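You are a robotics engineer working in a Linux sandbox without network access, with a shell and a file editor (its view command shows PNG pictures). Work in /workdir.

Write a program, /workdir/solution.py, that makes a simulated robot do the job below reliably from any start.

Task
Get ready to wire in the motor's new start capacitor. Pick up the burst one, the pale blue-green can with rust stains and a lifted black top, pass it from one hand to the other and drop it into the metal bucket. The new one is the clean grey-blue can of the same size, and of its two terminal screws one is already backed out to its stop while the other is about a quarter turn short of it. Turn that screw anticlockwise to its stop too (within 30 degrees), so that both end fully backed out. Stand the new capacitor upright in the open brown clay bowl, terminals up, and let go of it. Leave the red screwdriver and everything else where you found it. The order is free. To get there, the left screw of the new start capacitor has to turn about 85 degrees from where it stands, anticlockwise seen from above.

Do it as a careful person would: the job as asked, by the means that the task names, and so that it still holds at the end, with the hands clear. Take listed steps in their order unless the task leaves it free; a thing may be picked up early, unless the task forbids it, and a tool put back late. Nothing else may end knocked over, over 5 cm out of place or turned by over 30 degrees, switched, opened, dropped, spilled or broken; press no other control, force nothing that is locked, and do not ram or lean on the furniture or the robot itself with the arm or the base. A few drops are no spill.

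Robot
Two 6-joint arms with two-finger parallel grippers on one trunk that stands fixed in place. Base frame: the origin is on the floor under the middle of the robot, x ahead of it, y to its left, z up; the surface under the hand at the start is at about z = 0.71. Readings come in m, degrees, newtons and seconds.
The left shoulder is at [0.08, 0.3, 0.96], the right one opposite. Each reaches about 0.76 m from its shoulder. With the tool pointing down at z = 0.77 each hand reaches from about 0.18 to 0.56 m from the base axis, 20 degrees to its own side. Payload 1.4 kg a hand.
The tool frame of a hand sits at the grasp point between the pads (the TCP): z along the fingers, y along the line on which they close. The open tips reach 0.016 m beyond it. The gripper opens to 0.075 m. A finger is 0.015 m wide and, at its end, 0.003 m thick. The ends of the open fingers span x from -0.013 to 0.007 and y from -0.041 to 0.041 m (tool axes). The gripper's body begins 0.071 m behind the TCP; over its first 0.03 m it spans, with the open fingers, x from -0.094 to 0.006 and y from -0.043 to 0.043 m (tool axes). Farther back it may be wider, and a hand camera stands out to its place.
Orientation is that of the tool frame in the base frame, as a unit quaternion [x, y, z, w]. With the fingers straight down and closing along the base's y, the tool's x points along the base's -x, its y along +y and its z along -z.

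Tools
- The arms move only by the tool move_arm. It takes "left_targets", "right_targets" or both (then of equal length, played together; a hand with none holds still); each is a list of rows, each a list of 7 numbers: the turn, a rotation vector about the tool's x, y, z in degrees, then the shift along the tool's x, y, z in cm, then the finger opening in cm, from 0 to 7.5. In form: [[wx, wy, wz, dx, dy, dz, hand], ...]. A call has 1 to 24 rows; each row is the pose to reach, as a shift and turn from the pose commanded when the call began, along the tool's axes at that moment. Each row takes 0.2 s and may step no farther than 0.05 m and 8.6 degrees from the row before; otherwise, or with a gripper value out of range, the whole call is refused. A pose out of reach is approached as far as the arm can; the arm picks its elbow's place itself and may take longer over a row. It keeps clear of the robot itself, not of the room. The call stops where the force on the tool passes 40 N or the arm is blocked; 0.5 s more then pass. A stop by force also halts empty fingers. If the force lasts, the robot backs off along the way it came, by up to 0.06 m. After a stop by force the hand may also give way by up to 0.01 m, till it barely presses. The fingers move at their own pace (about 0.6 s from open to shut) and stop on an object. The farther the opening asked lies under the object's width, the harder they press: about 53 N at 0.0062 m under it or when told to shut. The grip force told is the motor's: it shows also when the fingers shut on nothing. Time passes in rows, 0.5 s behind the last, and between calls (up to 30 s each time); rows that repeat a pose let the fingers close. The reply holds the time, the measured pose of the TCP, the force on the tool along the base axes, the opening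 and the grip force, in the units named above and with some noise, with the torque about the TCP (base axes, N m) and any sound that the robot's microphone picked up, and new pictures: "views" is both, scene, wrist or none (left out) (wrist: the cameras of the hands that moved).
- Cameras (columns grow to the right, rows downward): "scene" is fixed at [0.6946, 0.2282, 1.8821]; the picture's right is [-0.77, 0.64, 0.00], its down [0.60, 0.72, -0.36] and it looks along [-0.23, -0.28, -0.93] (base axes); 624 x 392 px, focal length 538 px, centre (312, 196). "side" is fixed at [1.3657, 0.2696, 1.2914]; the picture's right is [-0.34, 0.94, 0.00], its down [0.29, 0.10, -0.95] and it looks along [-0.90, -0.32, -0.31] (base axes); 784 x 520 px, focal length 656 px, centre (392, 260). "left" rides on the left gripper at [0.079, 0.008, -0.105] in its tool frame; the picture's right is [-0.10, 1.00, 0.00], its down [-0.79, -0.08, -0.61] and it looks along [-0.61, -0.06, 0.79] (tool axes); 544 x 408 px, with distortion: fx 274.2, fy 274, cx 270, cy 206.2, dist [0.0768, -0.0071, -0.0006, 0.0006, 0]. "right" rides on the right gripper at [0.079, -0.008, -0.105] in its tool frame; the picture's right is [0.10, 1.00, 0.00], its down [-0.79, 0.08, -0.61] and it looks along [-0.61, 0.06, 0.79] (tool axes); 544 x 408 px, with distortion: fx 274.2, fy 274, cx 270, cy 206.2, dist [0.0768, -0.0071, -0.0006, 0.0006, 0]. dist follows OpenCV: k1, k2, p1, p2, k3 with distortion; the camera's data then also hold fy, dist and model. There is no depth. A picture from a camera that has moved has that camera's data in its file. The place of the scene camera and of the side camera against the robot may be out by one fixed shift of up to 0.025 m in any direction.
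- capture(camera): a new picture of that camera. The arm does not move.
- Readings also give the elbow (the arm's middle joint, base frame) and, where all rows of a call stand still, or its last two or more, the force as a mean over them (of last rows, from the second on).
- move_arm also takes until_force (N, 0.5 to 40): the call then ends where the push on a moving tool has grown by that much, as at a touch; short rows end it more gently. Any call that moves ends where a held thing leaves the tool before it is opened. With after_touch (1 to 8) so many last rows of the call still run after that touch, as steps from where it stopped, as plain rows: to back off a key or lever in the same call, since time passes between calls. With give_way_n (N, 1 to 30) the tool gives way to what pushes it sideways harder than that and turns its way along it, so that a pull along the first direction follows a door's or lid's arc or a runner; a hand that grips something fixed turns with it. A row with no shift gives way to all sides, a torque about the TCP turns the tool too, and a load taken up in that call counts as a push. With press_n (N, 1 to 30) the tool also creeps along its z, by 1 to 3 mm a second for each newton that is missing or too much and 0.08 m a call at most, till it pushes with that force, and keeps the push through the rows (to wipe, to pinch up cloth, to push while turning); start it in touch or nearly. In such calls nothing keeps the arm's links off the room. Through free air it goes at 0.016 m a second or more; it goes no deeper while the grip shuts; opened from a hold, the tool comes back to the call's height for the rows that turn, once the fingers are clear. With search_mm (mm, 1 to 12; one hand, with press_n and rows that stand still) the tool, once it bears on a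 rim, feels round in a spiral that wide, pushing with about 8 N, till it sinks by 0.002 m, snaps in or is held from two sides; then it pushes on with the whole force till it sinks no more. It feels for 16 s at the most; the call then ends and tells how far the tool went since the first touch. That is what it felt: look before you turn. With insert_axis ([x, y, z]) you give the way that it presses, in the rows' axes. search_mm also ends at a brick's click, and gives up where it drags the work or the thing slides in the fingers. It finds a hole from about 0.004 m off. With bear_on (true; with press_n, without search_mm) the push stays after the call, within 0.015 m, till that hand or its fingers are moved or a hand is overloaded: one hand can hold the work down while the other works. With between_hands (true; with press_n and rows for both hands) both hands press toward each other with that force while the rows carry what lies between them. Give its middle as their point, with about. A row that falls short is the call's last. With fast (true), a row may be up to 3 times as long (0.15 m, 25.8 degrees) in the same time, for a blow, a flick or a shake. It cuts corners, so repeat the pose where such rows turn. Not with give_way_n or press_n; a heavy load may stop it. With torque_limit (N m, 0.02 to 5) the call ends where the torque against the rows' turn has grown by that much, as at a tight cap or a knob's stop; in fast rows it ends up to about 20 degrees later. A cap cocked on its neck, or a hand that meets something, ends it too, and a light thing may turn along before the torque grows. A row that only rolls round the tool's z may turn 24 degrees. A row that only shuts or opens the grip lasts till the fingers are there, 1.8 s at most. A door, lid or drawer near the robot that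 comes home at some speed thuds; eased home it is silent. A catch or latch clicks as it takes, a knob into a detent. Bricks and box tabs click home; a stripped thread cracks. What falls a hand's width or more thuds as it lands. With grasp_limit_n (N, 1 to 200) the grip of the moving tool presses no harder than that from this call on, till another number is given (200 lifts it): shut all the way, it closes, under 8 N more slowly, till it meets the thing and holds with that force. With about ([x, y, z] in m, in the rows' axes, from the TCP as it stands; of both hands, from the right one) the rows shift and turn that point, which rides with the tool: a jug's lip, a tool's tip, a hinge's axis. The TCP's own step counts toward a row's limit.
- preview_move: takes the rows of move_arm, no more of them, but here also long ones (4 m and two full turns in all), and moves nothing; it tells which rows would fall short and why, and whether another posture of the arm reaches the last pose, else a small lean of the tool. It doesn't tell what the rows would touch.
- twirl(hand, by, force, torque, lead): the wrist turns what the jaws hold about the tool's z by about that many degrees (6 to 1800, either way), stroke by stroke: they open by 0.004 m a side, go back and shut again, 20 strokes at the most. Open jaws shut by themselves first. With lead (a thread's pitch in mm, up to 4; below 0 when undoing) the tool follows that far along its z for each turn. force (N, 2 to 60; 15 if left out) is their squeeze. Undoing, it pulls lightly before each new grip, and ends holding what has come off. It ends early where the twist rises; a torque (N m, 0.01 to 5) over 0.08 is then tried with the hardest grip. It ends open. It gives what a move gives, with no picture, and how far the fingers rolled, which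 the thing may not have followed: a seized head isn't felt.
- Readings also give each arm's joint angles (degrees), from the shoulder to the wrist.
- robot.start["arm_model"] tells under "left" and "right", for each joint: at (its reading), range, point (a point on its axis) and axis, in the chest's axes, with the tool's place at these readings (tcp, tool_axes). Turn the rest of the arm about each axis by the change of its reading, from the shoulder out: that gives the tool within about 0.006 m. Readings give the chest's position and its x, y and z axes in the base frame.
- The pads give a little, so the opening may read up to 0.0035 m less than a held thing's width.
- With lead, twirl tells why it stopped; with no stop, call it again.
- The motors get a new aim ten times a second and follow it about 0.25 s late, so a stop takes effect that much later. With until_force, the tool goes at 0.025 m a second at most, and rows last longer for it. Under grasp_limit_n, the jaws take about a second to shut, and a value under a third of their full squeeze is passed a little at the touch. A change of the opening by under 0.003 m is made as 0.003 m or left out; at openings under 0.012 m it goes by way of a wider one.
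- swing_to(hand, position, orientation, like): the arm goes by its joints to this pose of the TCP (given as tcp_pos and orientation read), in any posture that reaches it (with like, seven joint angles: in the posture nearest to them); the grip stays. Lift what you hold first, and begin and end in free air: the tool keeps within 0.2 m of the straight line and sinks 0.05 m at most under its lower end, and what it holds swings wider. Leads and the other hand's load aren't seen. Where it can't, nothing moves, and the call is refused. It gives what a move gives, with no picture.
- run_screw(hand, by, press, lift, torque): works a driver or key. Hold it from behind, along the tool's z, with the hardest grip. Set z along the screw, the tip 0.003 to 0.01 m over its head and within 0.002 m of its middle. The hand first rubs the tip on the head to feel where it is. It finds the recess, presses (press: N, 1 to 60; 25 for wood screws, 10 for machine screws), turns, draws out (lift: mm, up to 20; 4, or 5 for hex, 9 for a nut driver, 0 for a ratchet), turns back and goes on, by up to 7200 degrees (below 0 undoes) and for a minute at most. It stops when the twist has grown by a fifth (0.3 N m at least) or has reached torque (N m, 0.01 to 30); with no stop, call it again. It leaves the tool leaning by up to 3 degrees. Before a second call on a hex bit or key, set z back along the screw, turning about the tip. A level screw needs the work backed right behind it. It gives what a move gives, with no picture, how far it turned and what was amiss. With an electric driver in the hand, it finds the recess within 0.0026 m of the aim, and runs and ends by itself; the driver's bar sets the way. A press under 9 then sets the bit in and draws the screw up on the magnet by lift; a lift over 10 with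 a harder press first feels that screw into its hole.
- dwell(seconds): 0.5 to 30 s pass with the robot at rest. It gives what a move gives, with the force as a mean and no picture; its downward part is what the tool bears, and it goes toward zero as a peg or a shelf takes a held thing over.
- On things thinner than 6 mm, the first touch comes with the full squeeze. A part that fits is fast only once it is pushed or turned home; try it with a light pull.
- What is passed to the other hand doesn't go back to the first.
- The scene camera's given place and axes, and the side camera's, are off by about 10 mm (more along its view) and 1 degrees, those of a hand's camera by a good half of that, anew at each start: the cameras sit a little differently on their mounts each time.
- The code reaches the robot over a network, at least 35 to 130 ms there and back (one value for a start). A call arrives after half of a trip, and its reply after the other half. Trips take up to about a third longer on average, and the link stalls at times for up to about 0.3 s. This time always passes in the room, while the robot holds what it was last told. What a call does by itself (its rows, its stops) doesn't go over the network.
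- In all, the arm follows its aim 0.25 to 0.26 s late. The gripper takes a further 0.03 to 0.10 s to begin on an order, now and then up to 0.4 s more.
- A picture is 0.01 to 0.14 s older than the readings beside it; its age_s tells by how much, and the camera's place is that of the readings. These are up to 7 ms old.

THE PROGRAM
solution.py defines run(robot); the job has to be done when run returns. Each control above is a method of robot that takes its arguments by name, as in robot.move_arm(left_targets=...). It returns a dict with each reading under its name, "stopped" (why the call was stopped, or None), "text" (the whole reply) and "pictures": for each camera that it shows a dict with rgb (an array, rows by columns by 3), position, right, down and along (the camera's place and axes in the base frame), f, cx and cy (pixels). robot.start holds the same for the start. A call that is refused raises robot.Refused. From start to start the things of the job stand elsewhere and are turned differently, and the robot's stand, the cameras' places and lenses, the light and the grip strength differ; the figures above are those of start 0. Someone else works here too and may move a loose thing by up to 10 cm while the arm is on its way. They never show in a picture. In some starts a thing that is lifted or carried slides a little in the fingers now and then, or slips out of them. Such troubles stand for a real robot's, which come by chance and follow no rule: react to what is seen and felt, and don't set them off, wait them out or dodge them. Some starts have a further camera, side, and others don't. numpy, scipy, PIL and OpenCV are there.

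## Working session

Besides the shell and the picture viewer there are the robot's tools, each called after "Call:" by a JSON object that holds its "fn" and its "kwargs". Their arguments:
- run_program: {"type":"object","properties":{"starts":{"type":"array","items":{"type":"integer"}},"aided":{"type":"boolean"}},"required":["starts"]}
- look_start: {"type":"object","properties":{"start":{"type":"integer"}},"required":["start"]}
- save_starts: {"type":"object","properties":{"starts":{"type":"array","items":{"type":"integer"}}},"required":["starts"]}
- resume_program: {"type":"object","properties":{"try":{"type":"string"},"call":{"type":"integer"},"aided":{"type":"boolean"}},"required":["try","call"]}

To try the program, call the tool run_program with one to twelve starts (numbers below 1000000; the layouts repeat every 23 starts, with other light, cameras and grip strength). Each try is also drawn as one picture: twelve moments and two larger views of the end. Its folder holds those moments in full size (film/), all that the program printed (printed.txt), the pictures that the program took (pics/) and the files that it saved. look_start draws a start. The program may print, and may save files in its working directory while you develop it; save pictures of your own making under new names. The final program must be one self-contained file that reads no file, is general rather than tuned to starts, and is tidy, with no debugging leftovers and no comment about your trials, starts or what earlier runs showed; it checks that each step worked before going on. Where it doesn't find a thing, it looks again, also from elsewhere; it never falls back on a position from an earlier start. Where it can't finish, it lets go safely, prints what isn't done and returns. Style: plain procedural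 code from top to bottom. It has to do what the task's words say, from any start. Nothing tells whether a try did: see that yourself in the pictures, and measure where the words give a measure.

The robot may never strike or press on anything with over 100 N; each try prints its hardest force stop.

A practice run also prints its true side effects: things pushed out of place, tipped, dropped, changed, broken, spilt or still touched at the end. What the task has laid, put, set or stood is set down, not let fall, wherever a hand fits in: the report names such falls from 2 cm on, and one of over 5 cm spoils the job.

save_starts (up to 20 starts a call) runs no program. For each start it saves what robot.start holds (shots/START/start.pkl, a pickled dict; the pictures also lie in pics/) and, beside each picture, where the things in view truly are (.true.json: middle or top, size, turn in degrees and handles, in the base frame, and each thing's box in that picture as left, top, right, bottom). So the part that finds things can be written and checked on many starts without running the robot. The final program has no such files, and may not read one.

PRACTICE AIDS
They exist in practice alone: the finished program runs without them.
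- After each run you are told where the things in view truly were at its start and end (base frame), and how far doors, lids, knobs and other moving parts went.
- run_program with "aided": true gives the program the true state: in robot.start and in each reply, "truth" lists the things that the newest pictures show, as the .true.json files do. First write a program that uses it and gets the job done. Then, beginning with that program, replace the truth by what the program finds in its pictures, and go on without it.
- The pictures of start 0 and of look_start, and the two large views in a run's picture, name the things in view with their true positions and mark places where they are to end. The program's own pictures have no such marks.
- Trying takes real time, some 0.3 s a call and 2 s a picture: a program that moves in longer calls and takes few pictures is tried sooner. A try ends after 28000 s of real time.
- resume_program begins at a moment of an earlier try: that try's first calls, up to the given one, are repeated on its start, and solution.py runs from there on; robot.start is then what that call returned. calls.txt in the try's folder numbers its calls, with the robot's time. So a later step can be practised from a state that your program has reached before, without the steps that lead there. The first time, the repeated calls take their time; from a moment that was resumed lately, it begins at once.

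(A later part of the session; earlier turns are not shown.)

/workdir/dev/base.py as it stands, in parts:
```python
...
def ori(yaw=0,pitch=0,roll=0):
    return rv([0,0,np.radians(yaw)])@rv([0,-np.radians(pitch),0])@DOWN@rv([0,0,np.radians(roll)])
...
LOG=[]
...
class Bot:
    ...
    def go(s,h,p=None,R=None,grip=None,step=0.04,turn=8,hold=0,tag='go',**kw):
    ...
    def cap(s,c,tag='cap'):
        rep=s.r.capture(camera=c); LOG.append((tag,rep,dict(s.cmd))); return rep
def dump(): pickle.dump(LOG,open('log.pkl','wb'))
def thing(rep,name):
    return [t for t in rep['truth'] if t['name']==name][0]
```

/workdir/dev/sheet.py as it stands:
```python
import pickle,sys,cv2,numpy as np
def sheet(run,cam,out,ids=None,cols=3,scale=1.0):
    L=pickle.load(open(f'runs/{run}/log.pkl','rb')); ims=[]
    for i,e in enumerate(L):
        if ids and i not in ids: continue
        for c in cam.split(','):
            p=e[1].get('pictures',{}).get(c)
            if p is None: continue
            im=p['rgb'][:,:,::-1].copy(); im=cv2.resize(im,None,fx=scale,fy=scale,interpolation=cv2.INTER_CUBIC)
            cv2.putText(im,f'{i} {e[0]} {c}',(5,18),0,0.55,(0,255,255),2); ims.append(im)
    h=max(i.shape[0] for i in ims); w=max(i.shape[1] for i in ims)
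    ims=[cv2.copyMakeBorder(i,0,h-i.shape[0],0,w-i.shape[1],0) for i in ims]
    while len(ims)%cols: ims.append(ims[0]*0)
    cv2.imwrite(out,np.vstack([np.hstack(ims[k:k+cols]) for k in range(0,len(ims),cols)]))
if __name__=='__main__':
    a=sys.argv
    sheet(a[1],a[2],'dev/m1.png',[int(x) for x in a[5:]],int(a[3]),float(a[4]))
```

View /workdir/dev/m1.png

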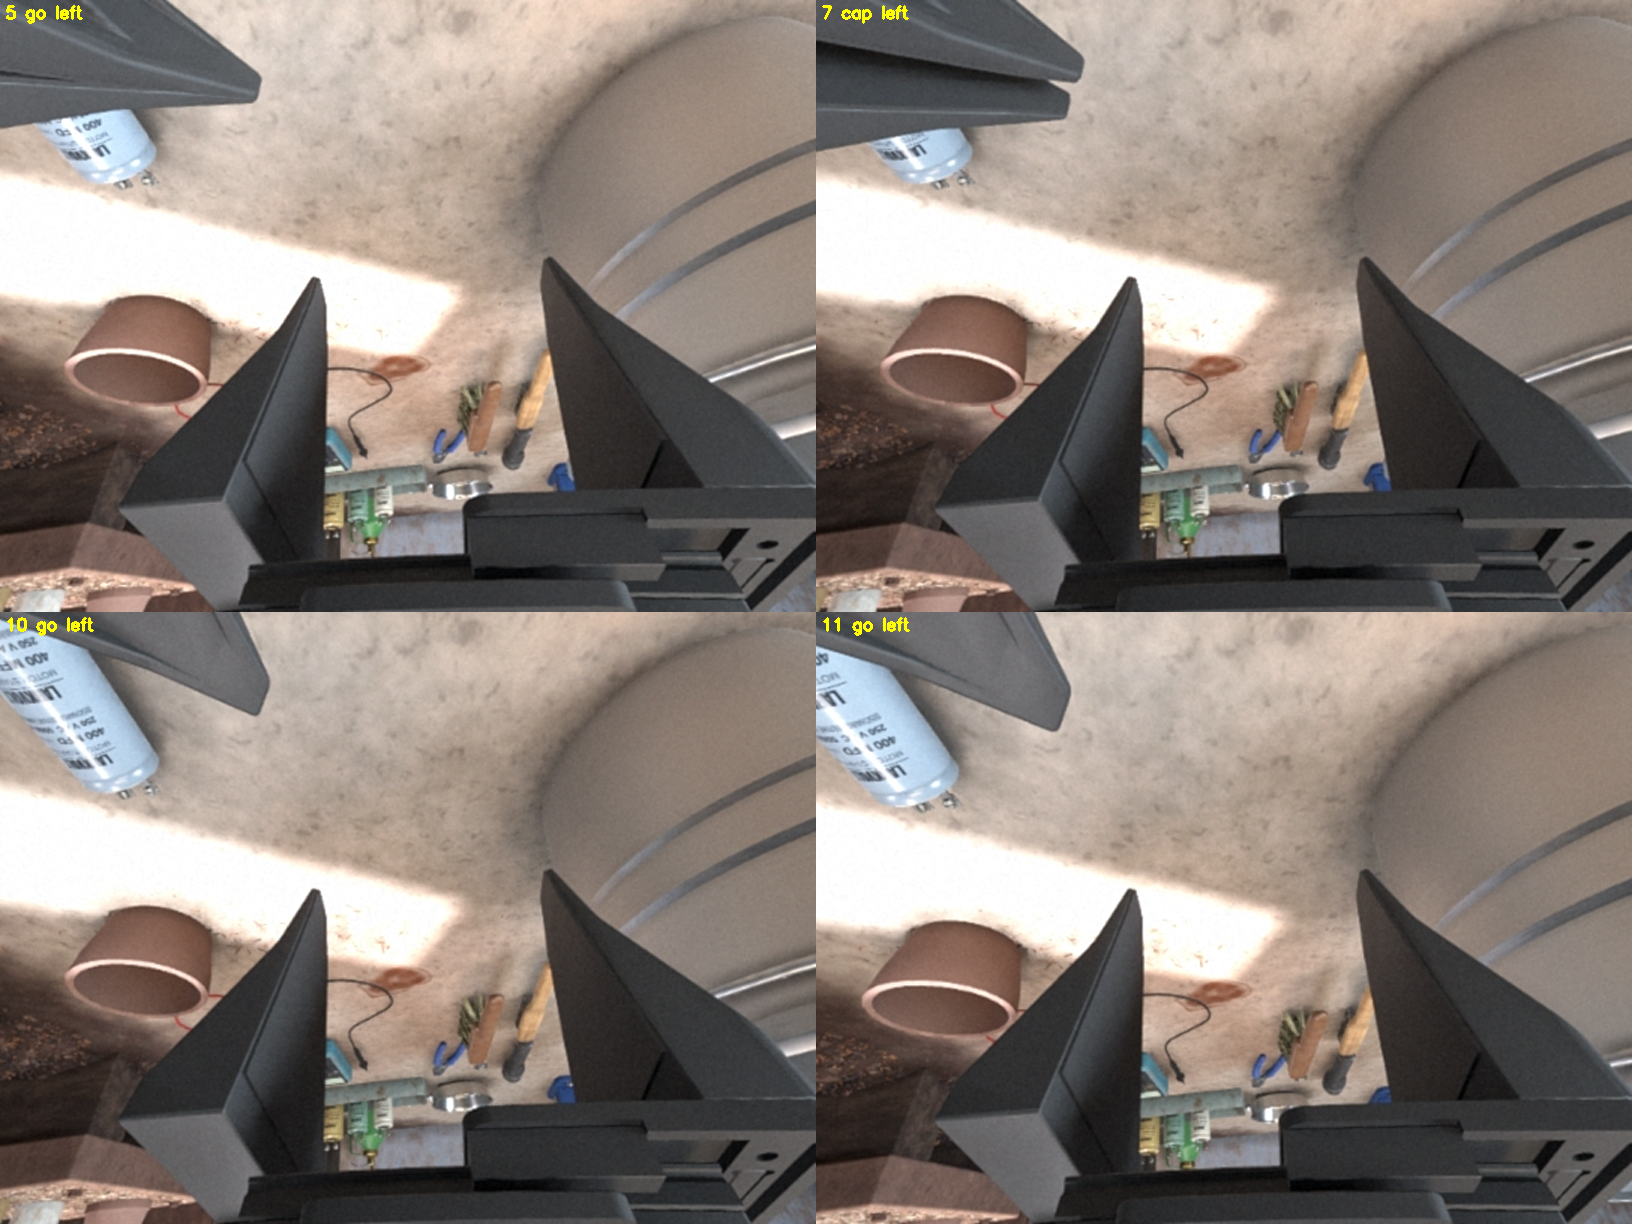

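```bash
cd /workdir; cat > dev/cam.py <<'E'
import numpy as np,cv2,pickle
from scipy.spatial.transform import Rotation as Rot
np.set_printoptions(precision=4,suppress=True,linewidth=200)
def rv(v): return Rot.from_rotvec(v).as_matrix()
def lg(R): return Rot.from_matrix(R).as_rotvec()
def camR(p):
    R=np.array([p['right'],p['down'],p['along']]).T
    u,_,v=np.linalg.svd(R); return u@v
def projc(p,X):
    x=X[...,0]/X[...,2]; y=X[...,1]/X[...,2]
    k1,k2,p1,p2,k3=p.get('dist',np.zeros(5)); r=x*x+y*y; g=1+r*(k1+r*(k2+r*k3))
    return np.stack([p['f']*(x*g+2*p1*x*y+p2*(r+2*x*x))+p['cx'],p.get('fy',p['f'])*(y*g+p1*(r+2*y*y)+2*p2*x*y)+p['cy']],-1)
def proj(p,X): return projc(p,(np.asarray(X)-p['position'])@camR(p))
def rays(p,uv):
    K=np.array([[p['f'],0,p['cx']],[0,p.get('fy',p['f']),p['cy']],[0,0,1]])
    n=cv2.undistortPoints(np.array(uv,float).reshape(-1,1,2),K,np.array(p.get('dist',np.zeros(5)))).reshape(-1,2)
    return np.c_[n,np.ones(len(n))]
def load(run): return pickle.load(open(f'/workdir/runs/{run}/log.pkl','rb'))
def pose(rep,h): return np.array(rep[h+'_tcp_pos']),Rot.from_quat(rep[h+'_orientation']).as_matrix()
E
cat > dev/t.py <<'E'
exec(open('dev/cam.py').read())
L=load('007_start1'); ims=[]
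for i,ax in [(10,0),(11,0),(5,1)]:
    rep=L[i][1]; p,R=pose(rep,'right'); pic=rep['pictures']['left']
    a,z=np.meshgrid((np.arange(600)-300)/8000,(np.arange(600)-400)/8000)
    X=p+a[...,None]*R[:,ax]+z[...,None]*R[:,2]
    uv=proj(pic,X).astype(np.float32)
    im=cv2.remap(pic['rgb'][:,:,::-1].copy(),uv[...,0],uv[...,1],cv2.INTER_CUBIC)
    for k in range(-4,5):
        cv2.line(im,(300+80*k,0),(300+80*k,600),(0,255,255) if k==0 else (0,160,0),1); cv2.line(im,(0,400+80*k),(600,400+80*k),(0,255,255) if k==0 else (0,160,0),1)
    ims.append(im)
cv2.imwrite('dev/m1.png',np.hstack(ims))
# hand camera as given, in tool frame
for run in ['003_start0','004_start1']:
  for e in load(run)[:6]:
    for h in ['left','right']:
        if h in e[1].get('pictures',{}) and 'clock' in e[1]:
            p,R=pose(e[1],h); pic=e[1]['pictures'][h]
            print(run,h,R.T@(pic['position']-p),(R.T@camR(pic)).T.ravel())
E
python3 dev/t.py
```

```text
003_start0 left [ 0.0791  0.0081 -0.1047] [-0.0961  0.9954 -0.0007 -0.7866 -0.0764 -0.6127 -0.6099 -0.0584  0.7903]
003_start0 right [ 0.0795 -0.0077 -0.1046] [ 0.098   0.9952 -0.0011 -0.7868  0.0768 -0.6124 -0.6094  0.0609  0.7905]
003_start0 right [ 0.0795 -0.0078 -0.105 ] [ 0.0978  0.9952 -0.0018 -0.7873  0.0763 -0.6119 -0.6088  0.0612  0.7909]
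003_start0 right [ 0.0791 -0.0076 -0.105 ] [ 0.0963  0.9953 -0.0003 -0.788   0.0761 -0.6109 -0.608   0.0591  0.7917]
003_start0 right [ 0.0792 -0.0074 -0.1048] [ 0.0976  0.9952 -0.0006 -0.7879  0.0769 -0.611  -0.6081  0.0601  0.7916]
004_start1 left [ 0.0792  0.008  -0.1053] [-0.0971  0.9953 -0.0018 -0.7866 -0.0778 -0.6125 -0.6098 -0.058   0.7905]
004_start1 right [ 0.0792 -0.008  -0.1049] [ 0.099   0.9951 -0.0013 -0.7873  0.0775 -0.6117 -0.6086  0.0616  0.7911]
004_start1 right [ 0.0795 -0.0075 -0.1046] [ 0.0969  0.9953 -0.0011 -0.7864  0.0758 -0.613  -0.61    0.0603  0.7901]
004_start1 right [ 0.079  -0.0081 -0.1047] [ 0.0992  0.9951 -0.0034 -0.787   0.0764 -0.6122 -0.6089  0.0634  0.7907]
004_start1 right [ 0.0792 -0.0074 -0.1048] [ 0.0974  0.9952 -0.0012 -0.7874  0.0763 -0.6117 -0.6087  0.0605  0.7911]
004_start1 right [ 0.0794 -0.008  -0.1049] [ 0.0977  0.9952 -0.0025 -0.7876  0.0757 -0.6115 -0.6084  0.0617  0.7912]
```

View /workdir/dev/m1.png

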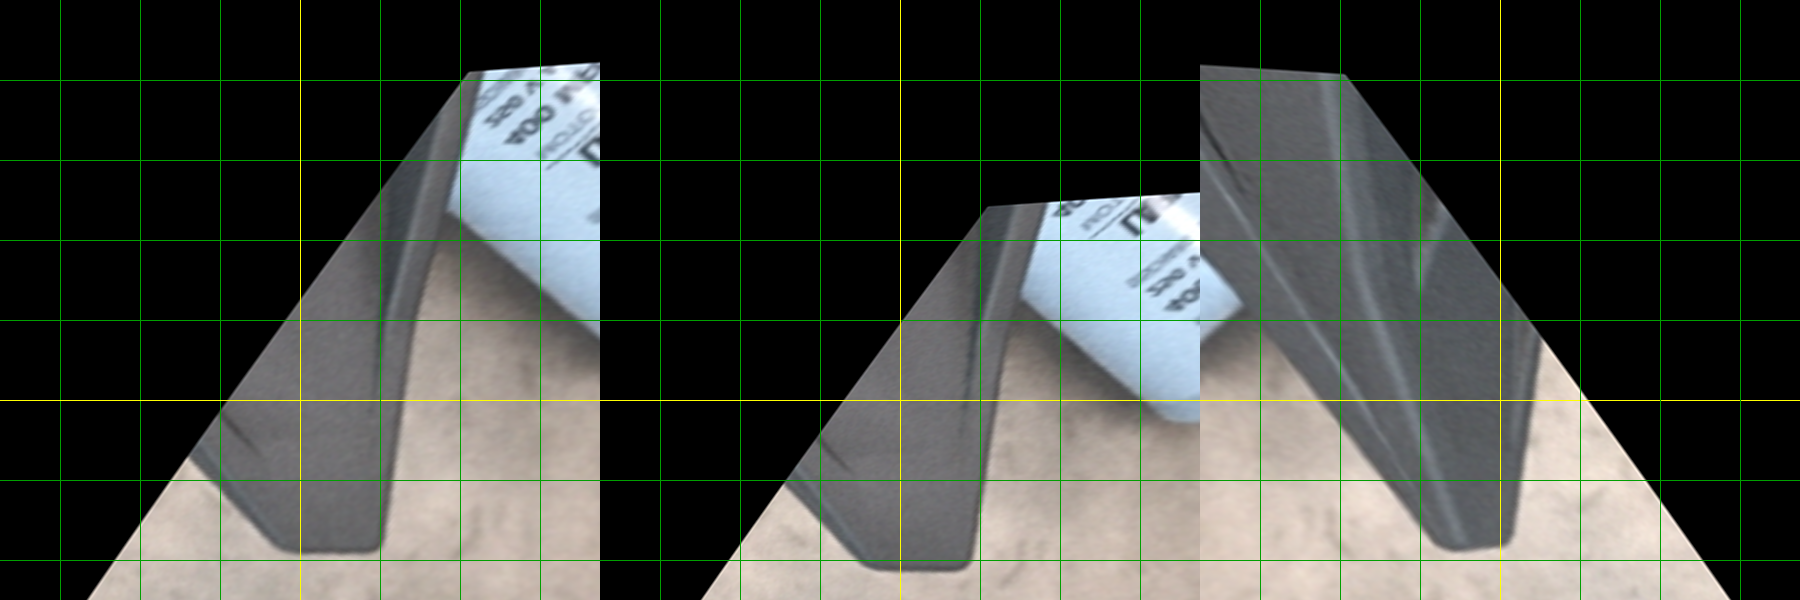

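```bash
cd /workdir; cat > dev/e4.py <<'E'
def run(robot):
    b=Bot(robot)
    try:
        h='right'
        c=np.array(thing(robot.start,'new start capacitor')['centre'])
        b.go(h,[0.42,-0.2,0.90],ori(0,10),hold=1,views='wrist')
        b.go(h,c+[-0.025,0,0.09],ori(0,22),hold=2,views='wrist')
        b.go(h,c+[-0.008,0,0.0],ori(0,22),step=0.015,hold=2,views='wrist')
        b.go(h,grip=0,hold=3,views='wrist')
        b.go(h,c+[-0.008,0,0.1],hold=2,views='wrist')
        W=np.array([0.37,-0.13,0.735])
        b.go(h,W+[0,0,0.1],ori(-60,22),hold=2,views='wrist')
        b.go(h,W+[0,0,0.015],hold=1)
        b.go(h,W+[0,0,-0.02],step=0.003,until_force=6,views='wrist')
        b.go(h,grip=7.5,hold=3,views='wrist')
        b.go(h,W+[0,0,0.1],hold=2,views='both')
        print(b.last['truth'])
        c=np.array(thing(b.last,'new start capacitor')['centre'])
        u=np.array([0.5,-0.866,0])
        for yaw,pit,al,back,z in [(-60,0,0.06,0,0.06),(-60,-10,0.09,0,0.05),(-30,0,0.04,0,0.06),(0,0,0.04,0,0.05),(30,0,0.04,0,0.05),(30,0,0.04,0.04,0.05),(30,0,0.04,0.03,0.10),(30,20,0.02,0.03,0.05),(30,30,0.02,0.0,0.05),
                (60,0,0.054,0.02,0.05),(60,20,0.054,0.03,0.05),(90,0,0.054,0.03,0.05),(90,20,0.054,0.03,0.05),(110,0,0.054,0.05,0.05),(110,15,0.054,0.02,0.05),(110,30,0.054,0.0,0.05),(110,35,0.054,-0.03,0.01),(80,35,0.054,-0.02,0.04),
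                (30,0,0.02,0.0,0.12),(-30,0,0.02,0.0,0.10),(-80,0,0.02,0.03,0.07),(0,10,0.02,0.0,0.16)]:
            a=np.radians(yaw)
            try: b.go(h,c+al*u+back*np.array([np.cos(a),np.sin(a),0])+[0,0,z],ori(yaw,pit),hold=2,views='wrist')
            except AssertionError as e: print(e)
        for p,yaw,pit in [([0.5,-0.2,0.85],0,10),([0.55,-0.18,0.85],20,30),([0.6,-0.16,0.9],15,35),([0.68,-0.16,0.92],15,50),([0.75,-0.16,0.90],15,70),([0.76,-0.16,0.87],15,75),([0.6,-0.05,0.85],30,40),([0.45,-0.3,0.9],0,0)]:
            try: b.go(h,p,ori(yaw,pit),hold=2,views='wrist')
            except AssertionError as e: print(e)
        h='left'
        for p,yaw,pit in [([0.36,0.2,0.9],-20,10),([0.40,0.1,0.88],-40,10),([0.38,0.0,0.85],-50,20),([0.38,-0.05,0.85],-50,45),([0.38,-0.05,0.88],-70,55),([0.42,0.0,0.88],-20,25)]:
            try: b.go(h,p,ori(yaw,pit),hold=2,views='wrist')
            except AssertionError as e: print(e)
        b.cap('scene'); print(LOG[-1][1]['truth'])
    finally: dump()
E
cat dev/base.py dev/e4.py > solution.py
```

```text
(no output)
```

Call:
{"fn": "run_program", "kwargs": {"starts": [1,8], "aided": true}}

```text
start 1: the program ran to its end; ended at 83 s after 47 calls; force stops 0; side effects: none; picture: runs/008_start1/film.png
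truly, at the start (base frame, m): burst start capacitor middle [0.511, -0.19, 0.735], turned -90.0 degrees; metal bucket middle [0.654, 0.366, 0.841], turned 28.0 degrees; left screw of the new start capacitor middle [0.583, -0.04, 0.737], turned to 1110.0 degrees (shut 0.0, open 1200.0); new start capacitor middle [0.529, -0.05, 0.735], turned -90.0 degrees; clay bowl middle [0.775, -0.154, 0.748], turned -62.0 degrees; red screwdriver middle [0.502, -0.397, 0.723], turned -90.0 degrees; metal bucket handle middle [0.697, 0.284, 0.946], turned to 93.0 degrees (shut 93.0, open -93.0); right screw of the new start capacitor middle [0.583, -0.059, 0.737], turned to 1200.0 degrees (shut 0.0, open 1200.0)
truly, at the end (base frame, m): burst start capacitor middle [0.515, -0.196, 0.735], turned -90.0 degrees; metal bucket middle [0.654, 0.366, 0.841], turned 28.0 degrees; left screw of the new start capacitor middle [0.411, -0.185, 0.737], turned to 1110.0 degrees (shut 0.0, open 1200.0); new start capacitor middle [0.376, -0.143, 0.735], turned -150.0 degrees; clay bowl middle [0.775, -0.154, 0.748], turned -62.0 degrees; red screwdriver middle [0.502, -0.397, 0.723], turned -90.0 degrees; right screw of the new start capacitor middle [0.395, -0.194, 0.737], turned to 1200.0 degrees (shut 0.0, open 1200.0); metal bucket handle middle [0.697, 0.284, 0.946], turned to 93.0 degrees (shut 93.0, open -93.0)
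truly, parts that move: left screw of the new start capacitor turns from 0 (shut) to 1200 (open) degrees: 1110 at the start, 1110 to 1110 on the way, 1110 at the end; metal bucket handle turns from 93 (shut) to -93 (open) degrees: 93 at the start, 93 to 93 on the way, 93 at the end; right screw of the new start capacitor turns from 0 (shut) to 1200 (open) degrees: 1200 at the start, 1200 to 1200 on the way, 1200 at the end; left screw of the burst start capacitor turns from 0 (shut) to 1200 (open) degrees: 300 at the start, 300 to 300 on the way, 300 at the end; blue reset button slides from 0 (shut) to 6 (open) mm: -0 at the start, -0 to -0 on the way, -0 at the end; green start button slides from 0 (shut) to 6 (open) mm: -0 at the start, -0 to -0 on the way, -0 at the end
4 0.8982] err mm [ 0.8 -0.6 -1.8] deg [0.  0.4 0.6] F [2.7, -1.0, 0.8] T [-0.01, 0.03, 0.03] open 0.075 0.0 None q [18.5, 13.2, 0.0, 107.9, 49.5, 89.7, -0.9]
42 go left t 75.6 p [0.4017 0.1002 0.8823] err mm [1.7 0.2 2.3] deg [-0.  -0.6  0.4] F [-4.3, 2.0, -0.7] T [-0.02, -0.03, 0.02] open 0.075 0.1 None q [30.8, 29.7, 0.0, 88.4, 51.4, 88.8, -8.7]
43 go left t 77.2 p [0.3829 0.0002 0.8569] err mm [2.9 0.2 6.9] deg [-0.1 -0.7 -0.2] F [0.4, 0.5, 1.5] T [0.04, 0.0, -0.02] open 0.075 0.0 None q [42.8, 32.2, 0.0, 91.6, 35.8, 87.8, -7.1]
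44 go left t 79.0 p [ 0.3797 -0.0483  0.845 ] err mm [-0.3  1.7 -5. ] deg [ 0.7  0.4 -0.3] F [2.6, -3.1, -0.8] T [0.03, 0.05, -0.04] open 0.075 0.1 None q [46.9, 25.6, 0.0, 114.6, -4.4, 87.7, -2.5]
45 go left t 80.7 p [ 0.3791 -0.0495  0.8741] err mm [-0.9  0.5 -5.9] deg [0.9 0.6 0.3] F [1.8, -2.2, -0.4] T [0.03, 0.04, 0.06] open 0.075 0.1 None q [41.3, 21.4, 0.0, 119.1, -10.8, 67.2, -17.5]
46 go left t 83.3 p [ 0.4173 -0.0019  0.8821] err mm [-2.7 -1.9  2.1] deg [-0.5 -0.3 -0.6] F [-3.6, 3.6, -0.7] T [-0.03, 0.0, -0.06] open 0.075 0.1 None q [41.4, 32.8, 0.0, 85.4, 37.6, 98.5, 19.0]
[{'name': 'burst start capacitor', 'centre': [0.515, -0.196, 0.735], 'size': [0.05, 0.049, 0.122], 'yaw': -90.0, 'tilt': 90, 'foot_top_z': [0.703, 0.766]}, {'name': 'metal bucket', 'centre': [0.654, 0.366, 0.841], 'size': [0.28, 0.276, 0.26], 'yaw': 28.0, 'tilt': 0, 'foot_top_z': [0.71, 0.971]}, {'name': 'left screw of the new start capacitor', 'centre': [0.411, -0.185, 0.737], 'moves': 'turns', 'axis': [0.0, 0.0, 1.0], 'pivot': [0.411, -0.185, 0.736], 'now': 1110.0, 'shut_open': [0.0, 1200.0]}, {'name': 'new start capacitor', 'centre': [0.376, -0.143, 0.735], 'size': [0.05, 0.049, 0.118], 'yaw': -150.0, 'tilt': 90, 'foot_top_z': [0.71, 0.759]}, {'name': 'clay bowl', 'centre': [0.775, -0.154, 0.748], 'size': [0.124, 0.121, 0.076], 'yaw': -62.0, 'tilt': 0, 'foot_top_z': [0.71, 0.786]}, {'name': 'red screwdriver', 'centre': [0.502, -0.397, 0.723], 'size': [0.026, 0.026, 0.218], 'yaw': -90.0, 'tilt': 90, 'foot_top_z': [0.71, 0.736]}, {'name': 'right screw of the new start capacitor', 'centre': [0.395, -0.194, 0.737], 'moves': 'turns', 'axis': [0.0, 0.0, 1.0], 'pivot': [0.395, -0.194, 0.736], 'now': 1200.0, 'shut_open': [0.0, 1200.0]}, {'name': 'metal bucket handle', 'centre': [0.697, 0.284, 0.946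], 'handles': [[0.722, 0.237, 0.943]], 'moves': 'turns', 'axis': [0.88, 0.47, 0.01], 'pivot': [0.654, 0.366, 0.951], 'now': 93.0, 'shut_open': [93.0, -93.0]}]

start 8: the program ran to its end; ended at 84 s after 47 calls; force stops 0; side effects: none; picture: runs/008_start8/film.png
truly, at the start (base frame, m): burst start capacitor middle [0.511, -0.19, 0.735], turned -90.0 degrees; metal bucket middle [0.585, 0.342, 0.84], turned 155.0 degrees; new start capacitor middle [0.529, -0.05, 0.735], turned -90.0 degrees; clay bowl middle [0.755, -0.16, 0.748], turned 144.0 degrees; red screwdriver middle [0.502, -0.397, 0.723], turned -90.0 degrees; right screw of the new start capacitor middle [0.583, -0.059, 0.737], turned to 1200.0 degrees (shut 0.0, open 1200.0); metal bucket handle middle [0.624, 0.426, 0.945], turned to 93.0 degrees (shut 93.0, open -93.0)
truly, at the end (base frame, m): burst start capacitor middle [0.515, -0.19, 0.735], turned -90.0 degrees; metal bucket middle [0.585, 0.342, 0.84], turned 155.0 degrees; left screw of the new start capacitor middle [0.41, -0.173, 0.737], turned to 1110.0 degrees (shut 0.0, open 1200.0); new start capacitor middle [0.373, -0.132, 0.735], turned -148.0 degrees; clay bowl middle [0.755, -0.16, 0.748], turned 144.0 degrees; red screwdriver middle [0.502, -0.397, 0.723], turned -90.0 degrees; right screw of the new start capacitor middle [0.394, -0.183, 0.737], turned to 1200.0 degrees (shut 0.0, open 1200.0)
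truly, parts that move: right screw of the new start capacitor turns from 0 (shut) to 1200 (open) degrees: 1200 at the start, 1200 to 1200 on the way, 1200 at the end; metal bucket handle turns from 93 (shut) to -93 (open) degrees: 93 at the start, 93 to 93 on the way, 93 at the end; left screw of the burst start capacitor turns from 0 (shut) to 1200 (open) degrees: 300 at the start, 300 to 300 on the way, 300 at the end; left screw of the new start capacitor turns from 0 (shut) to 1200 (open) degrees: 1110 at the start, 1110 to 1110 on the way, 1110 at the end; blue reset button slides from 0 (shut) to 6 (open) mm: -0 at the start, -0 to -0 on the way, -0 at the end; green start button slides from 0 (shut) to 6 (open) mm: -0 at the start, -0 to -0 on the way, -0 at the end
t t 72.6 p [ 0.4471 -0.3006  0.8955] err mm [-2.9 -0.6 -4.5] deg [ 0.5  0.3 -0.3] F [4.9, -0.7, -0.8] T [0.01, 0.02, 0.05] open 0.075 0.2 None q [-0.3, 38.0, 0.0, 73.1, 69.3, 89.6, 0.0]
41 go left t 74.2 p [0.3584 0.1995 0.9012] err mm [-1.6 -0.5  1.2] deg [-0.1  0.2  0.5] F [-2.4, 0.2, -1.6] T [-0.05, 0.02, 0.02] open 0.075 0.0 None q [18.6, 12.1, 0.0, 108.4, 49.6, 89.6, -0.9]
42 go left t 75.8 p [0.4008 0.1013 0.8853] err mm [0.8 1.3 5.3] deg [ 0.1 -0.5  0.6] F [-4.3, 3.1, -0.4] T [0.0, -0.01, 0.05] open 0.075 0.0 None q [30.7, 29.5, 0.0, 88.1, 52.2, 88.8, -8.7]
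43 go left t 77.4 p [ 0.3808 -0.0013  0.8564] err mm [ 0.8 -1.3  6.4] deg [-0.4 -0.7 -0. ] F [-2.2, 1.2, 0.8] T [0.08, -0.02, 0.0] open 0.075 0.0 None q [43.0, 31.9, 0.0, 92.1, 35.3, 87.8, -6.6]
44 go left t 79.2 p [ 0.3798 -0.0476  0.8464] err mm [-0.2  2.4 -3.6] deg [ 0.7  0.2 -0.1] F [2.2, -2.8, -1.0] T [0.02, 0.03, 0.0] open 0.075 0.0 None q [46.9, 25.3, 0.0, 114.8, -4.5, 87.9, -2.4]
45 go left t 80.8 p [ 0.3797 -0.0512  0.8763] err mm [-0.3 -1.2 -3.7] deg [0.6 0.6 0.5] F [4.9, -4.1, -1.8] T [0.05, 0.05, 0.05] open 0.075 0.1 None q [41.4, 21.3, 0.0, 118.9, -11.0, 67.3, -17.0]
46 go left t 83.4 p [ 0.4181 -0.001   0.8828] err mm [-1.9 -1.   2.8] deg [-0.5 -0.3 -0.6] F [-3.4, 2.8, 0.2] T [-0.02, -0.03, -0.02] open 0.075 0.1 None q [41.3, 32.8, 0.0, 85.3, 37.8, 98.4, 19.0]
[{'name': 'burst start capacitor', 'centre': [0.515, -0.19, 0.735], 'size': [0.05, 0.049, 0.122], 'yaw': -90.0, 'tilt': 90, 'foot_top_z': [0.71, 0.759]}, {'name': 'metal bucket', 'centre': [0.585, 0.342, 0.84], 'size': [0.28, 0.276, 0.26], 'yaw': 155.0, 'tilt': 0, 'foot_top_z': [0.71, 0.97]}, {'name': 'left screw of the new start capacitor', 'centre': [0.41, -0.173, 0.737], 'moves': 'turns', 'axis': [0.0, 0.0, 1.0], 'pivot': [0.41, -0.173, 0.736], 'now': 1110.0, 'shut_open': [0.0, 1200.0]}, {'name': 'new start capacitor', 'centre': [0.373, -0.132, 0.735], 'size': [0.05, 0.049, 0.118], 'yaw': -148.0, 'tilt': 90, 'foot_top_z': [0.71, 0.759]}, {'name': 'clay bowl', 'centre': [0.755, -0.16, 0.748], 'size': [0.124, 0.121, 0.076], 'yaw': 144.0, 'tilt': 0, 'foot_top_z': [0.71, 0.786]}, {'name': 'red screwdriver', 'centre': [0.502, -0.397, 0.723], 'size': [0.026, 0.026, 0.218], 'yaw': -90.0, 'tilt': 90, 'foot_top_z': [0.71, 0.736]}, {'name': 'right screw of the new start capacitor', 'centre': [0.394, -0.183,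 0.737], 'moves': 'turns', 'axis': [0.0, 0.0, 1.0], 'pivot': [0.394, -0.183, 0.736], 'now': 1200.0, 'shut_open': [0.0, 1200.0]}]
```

```bash
cd /workdir; python3 dev/sheet.py 008_start1 right 5 0.75 $(seq 10 40)
```

```text
(no output)
```

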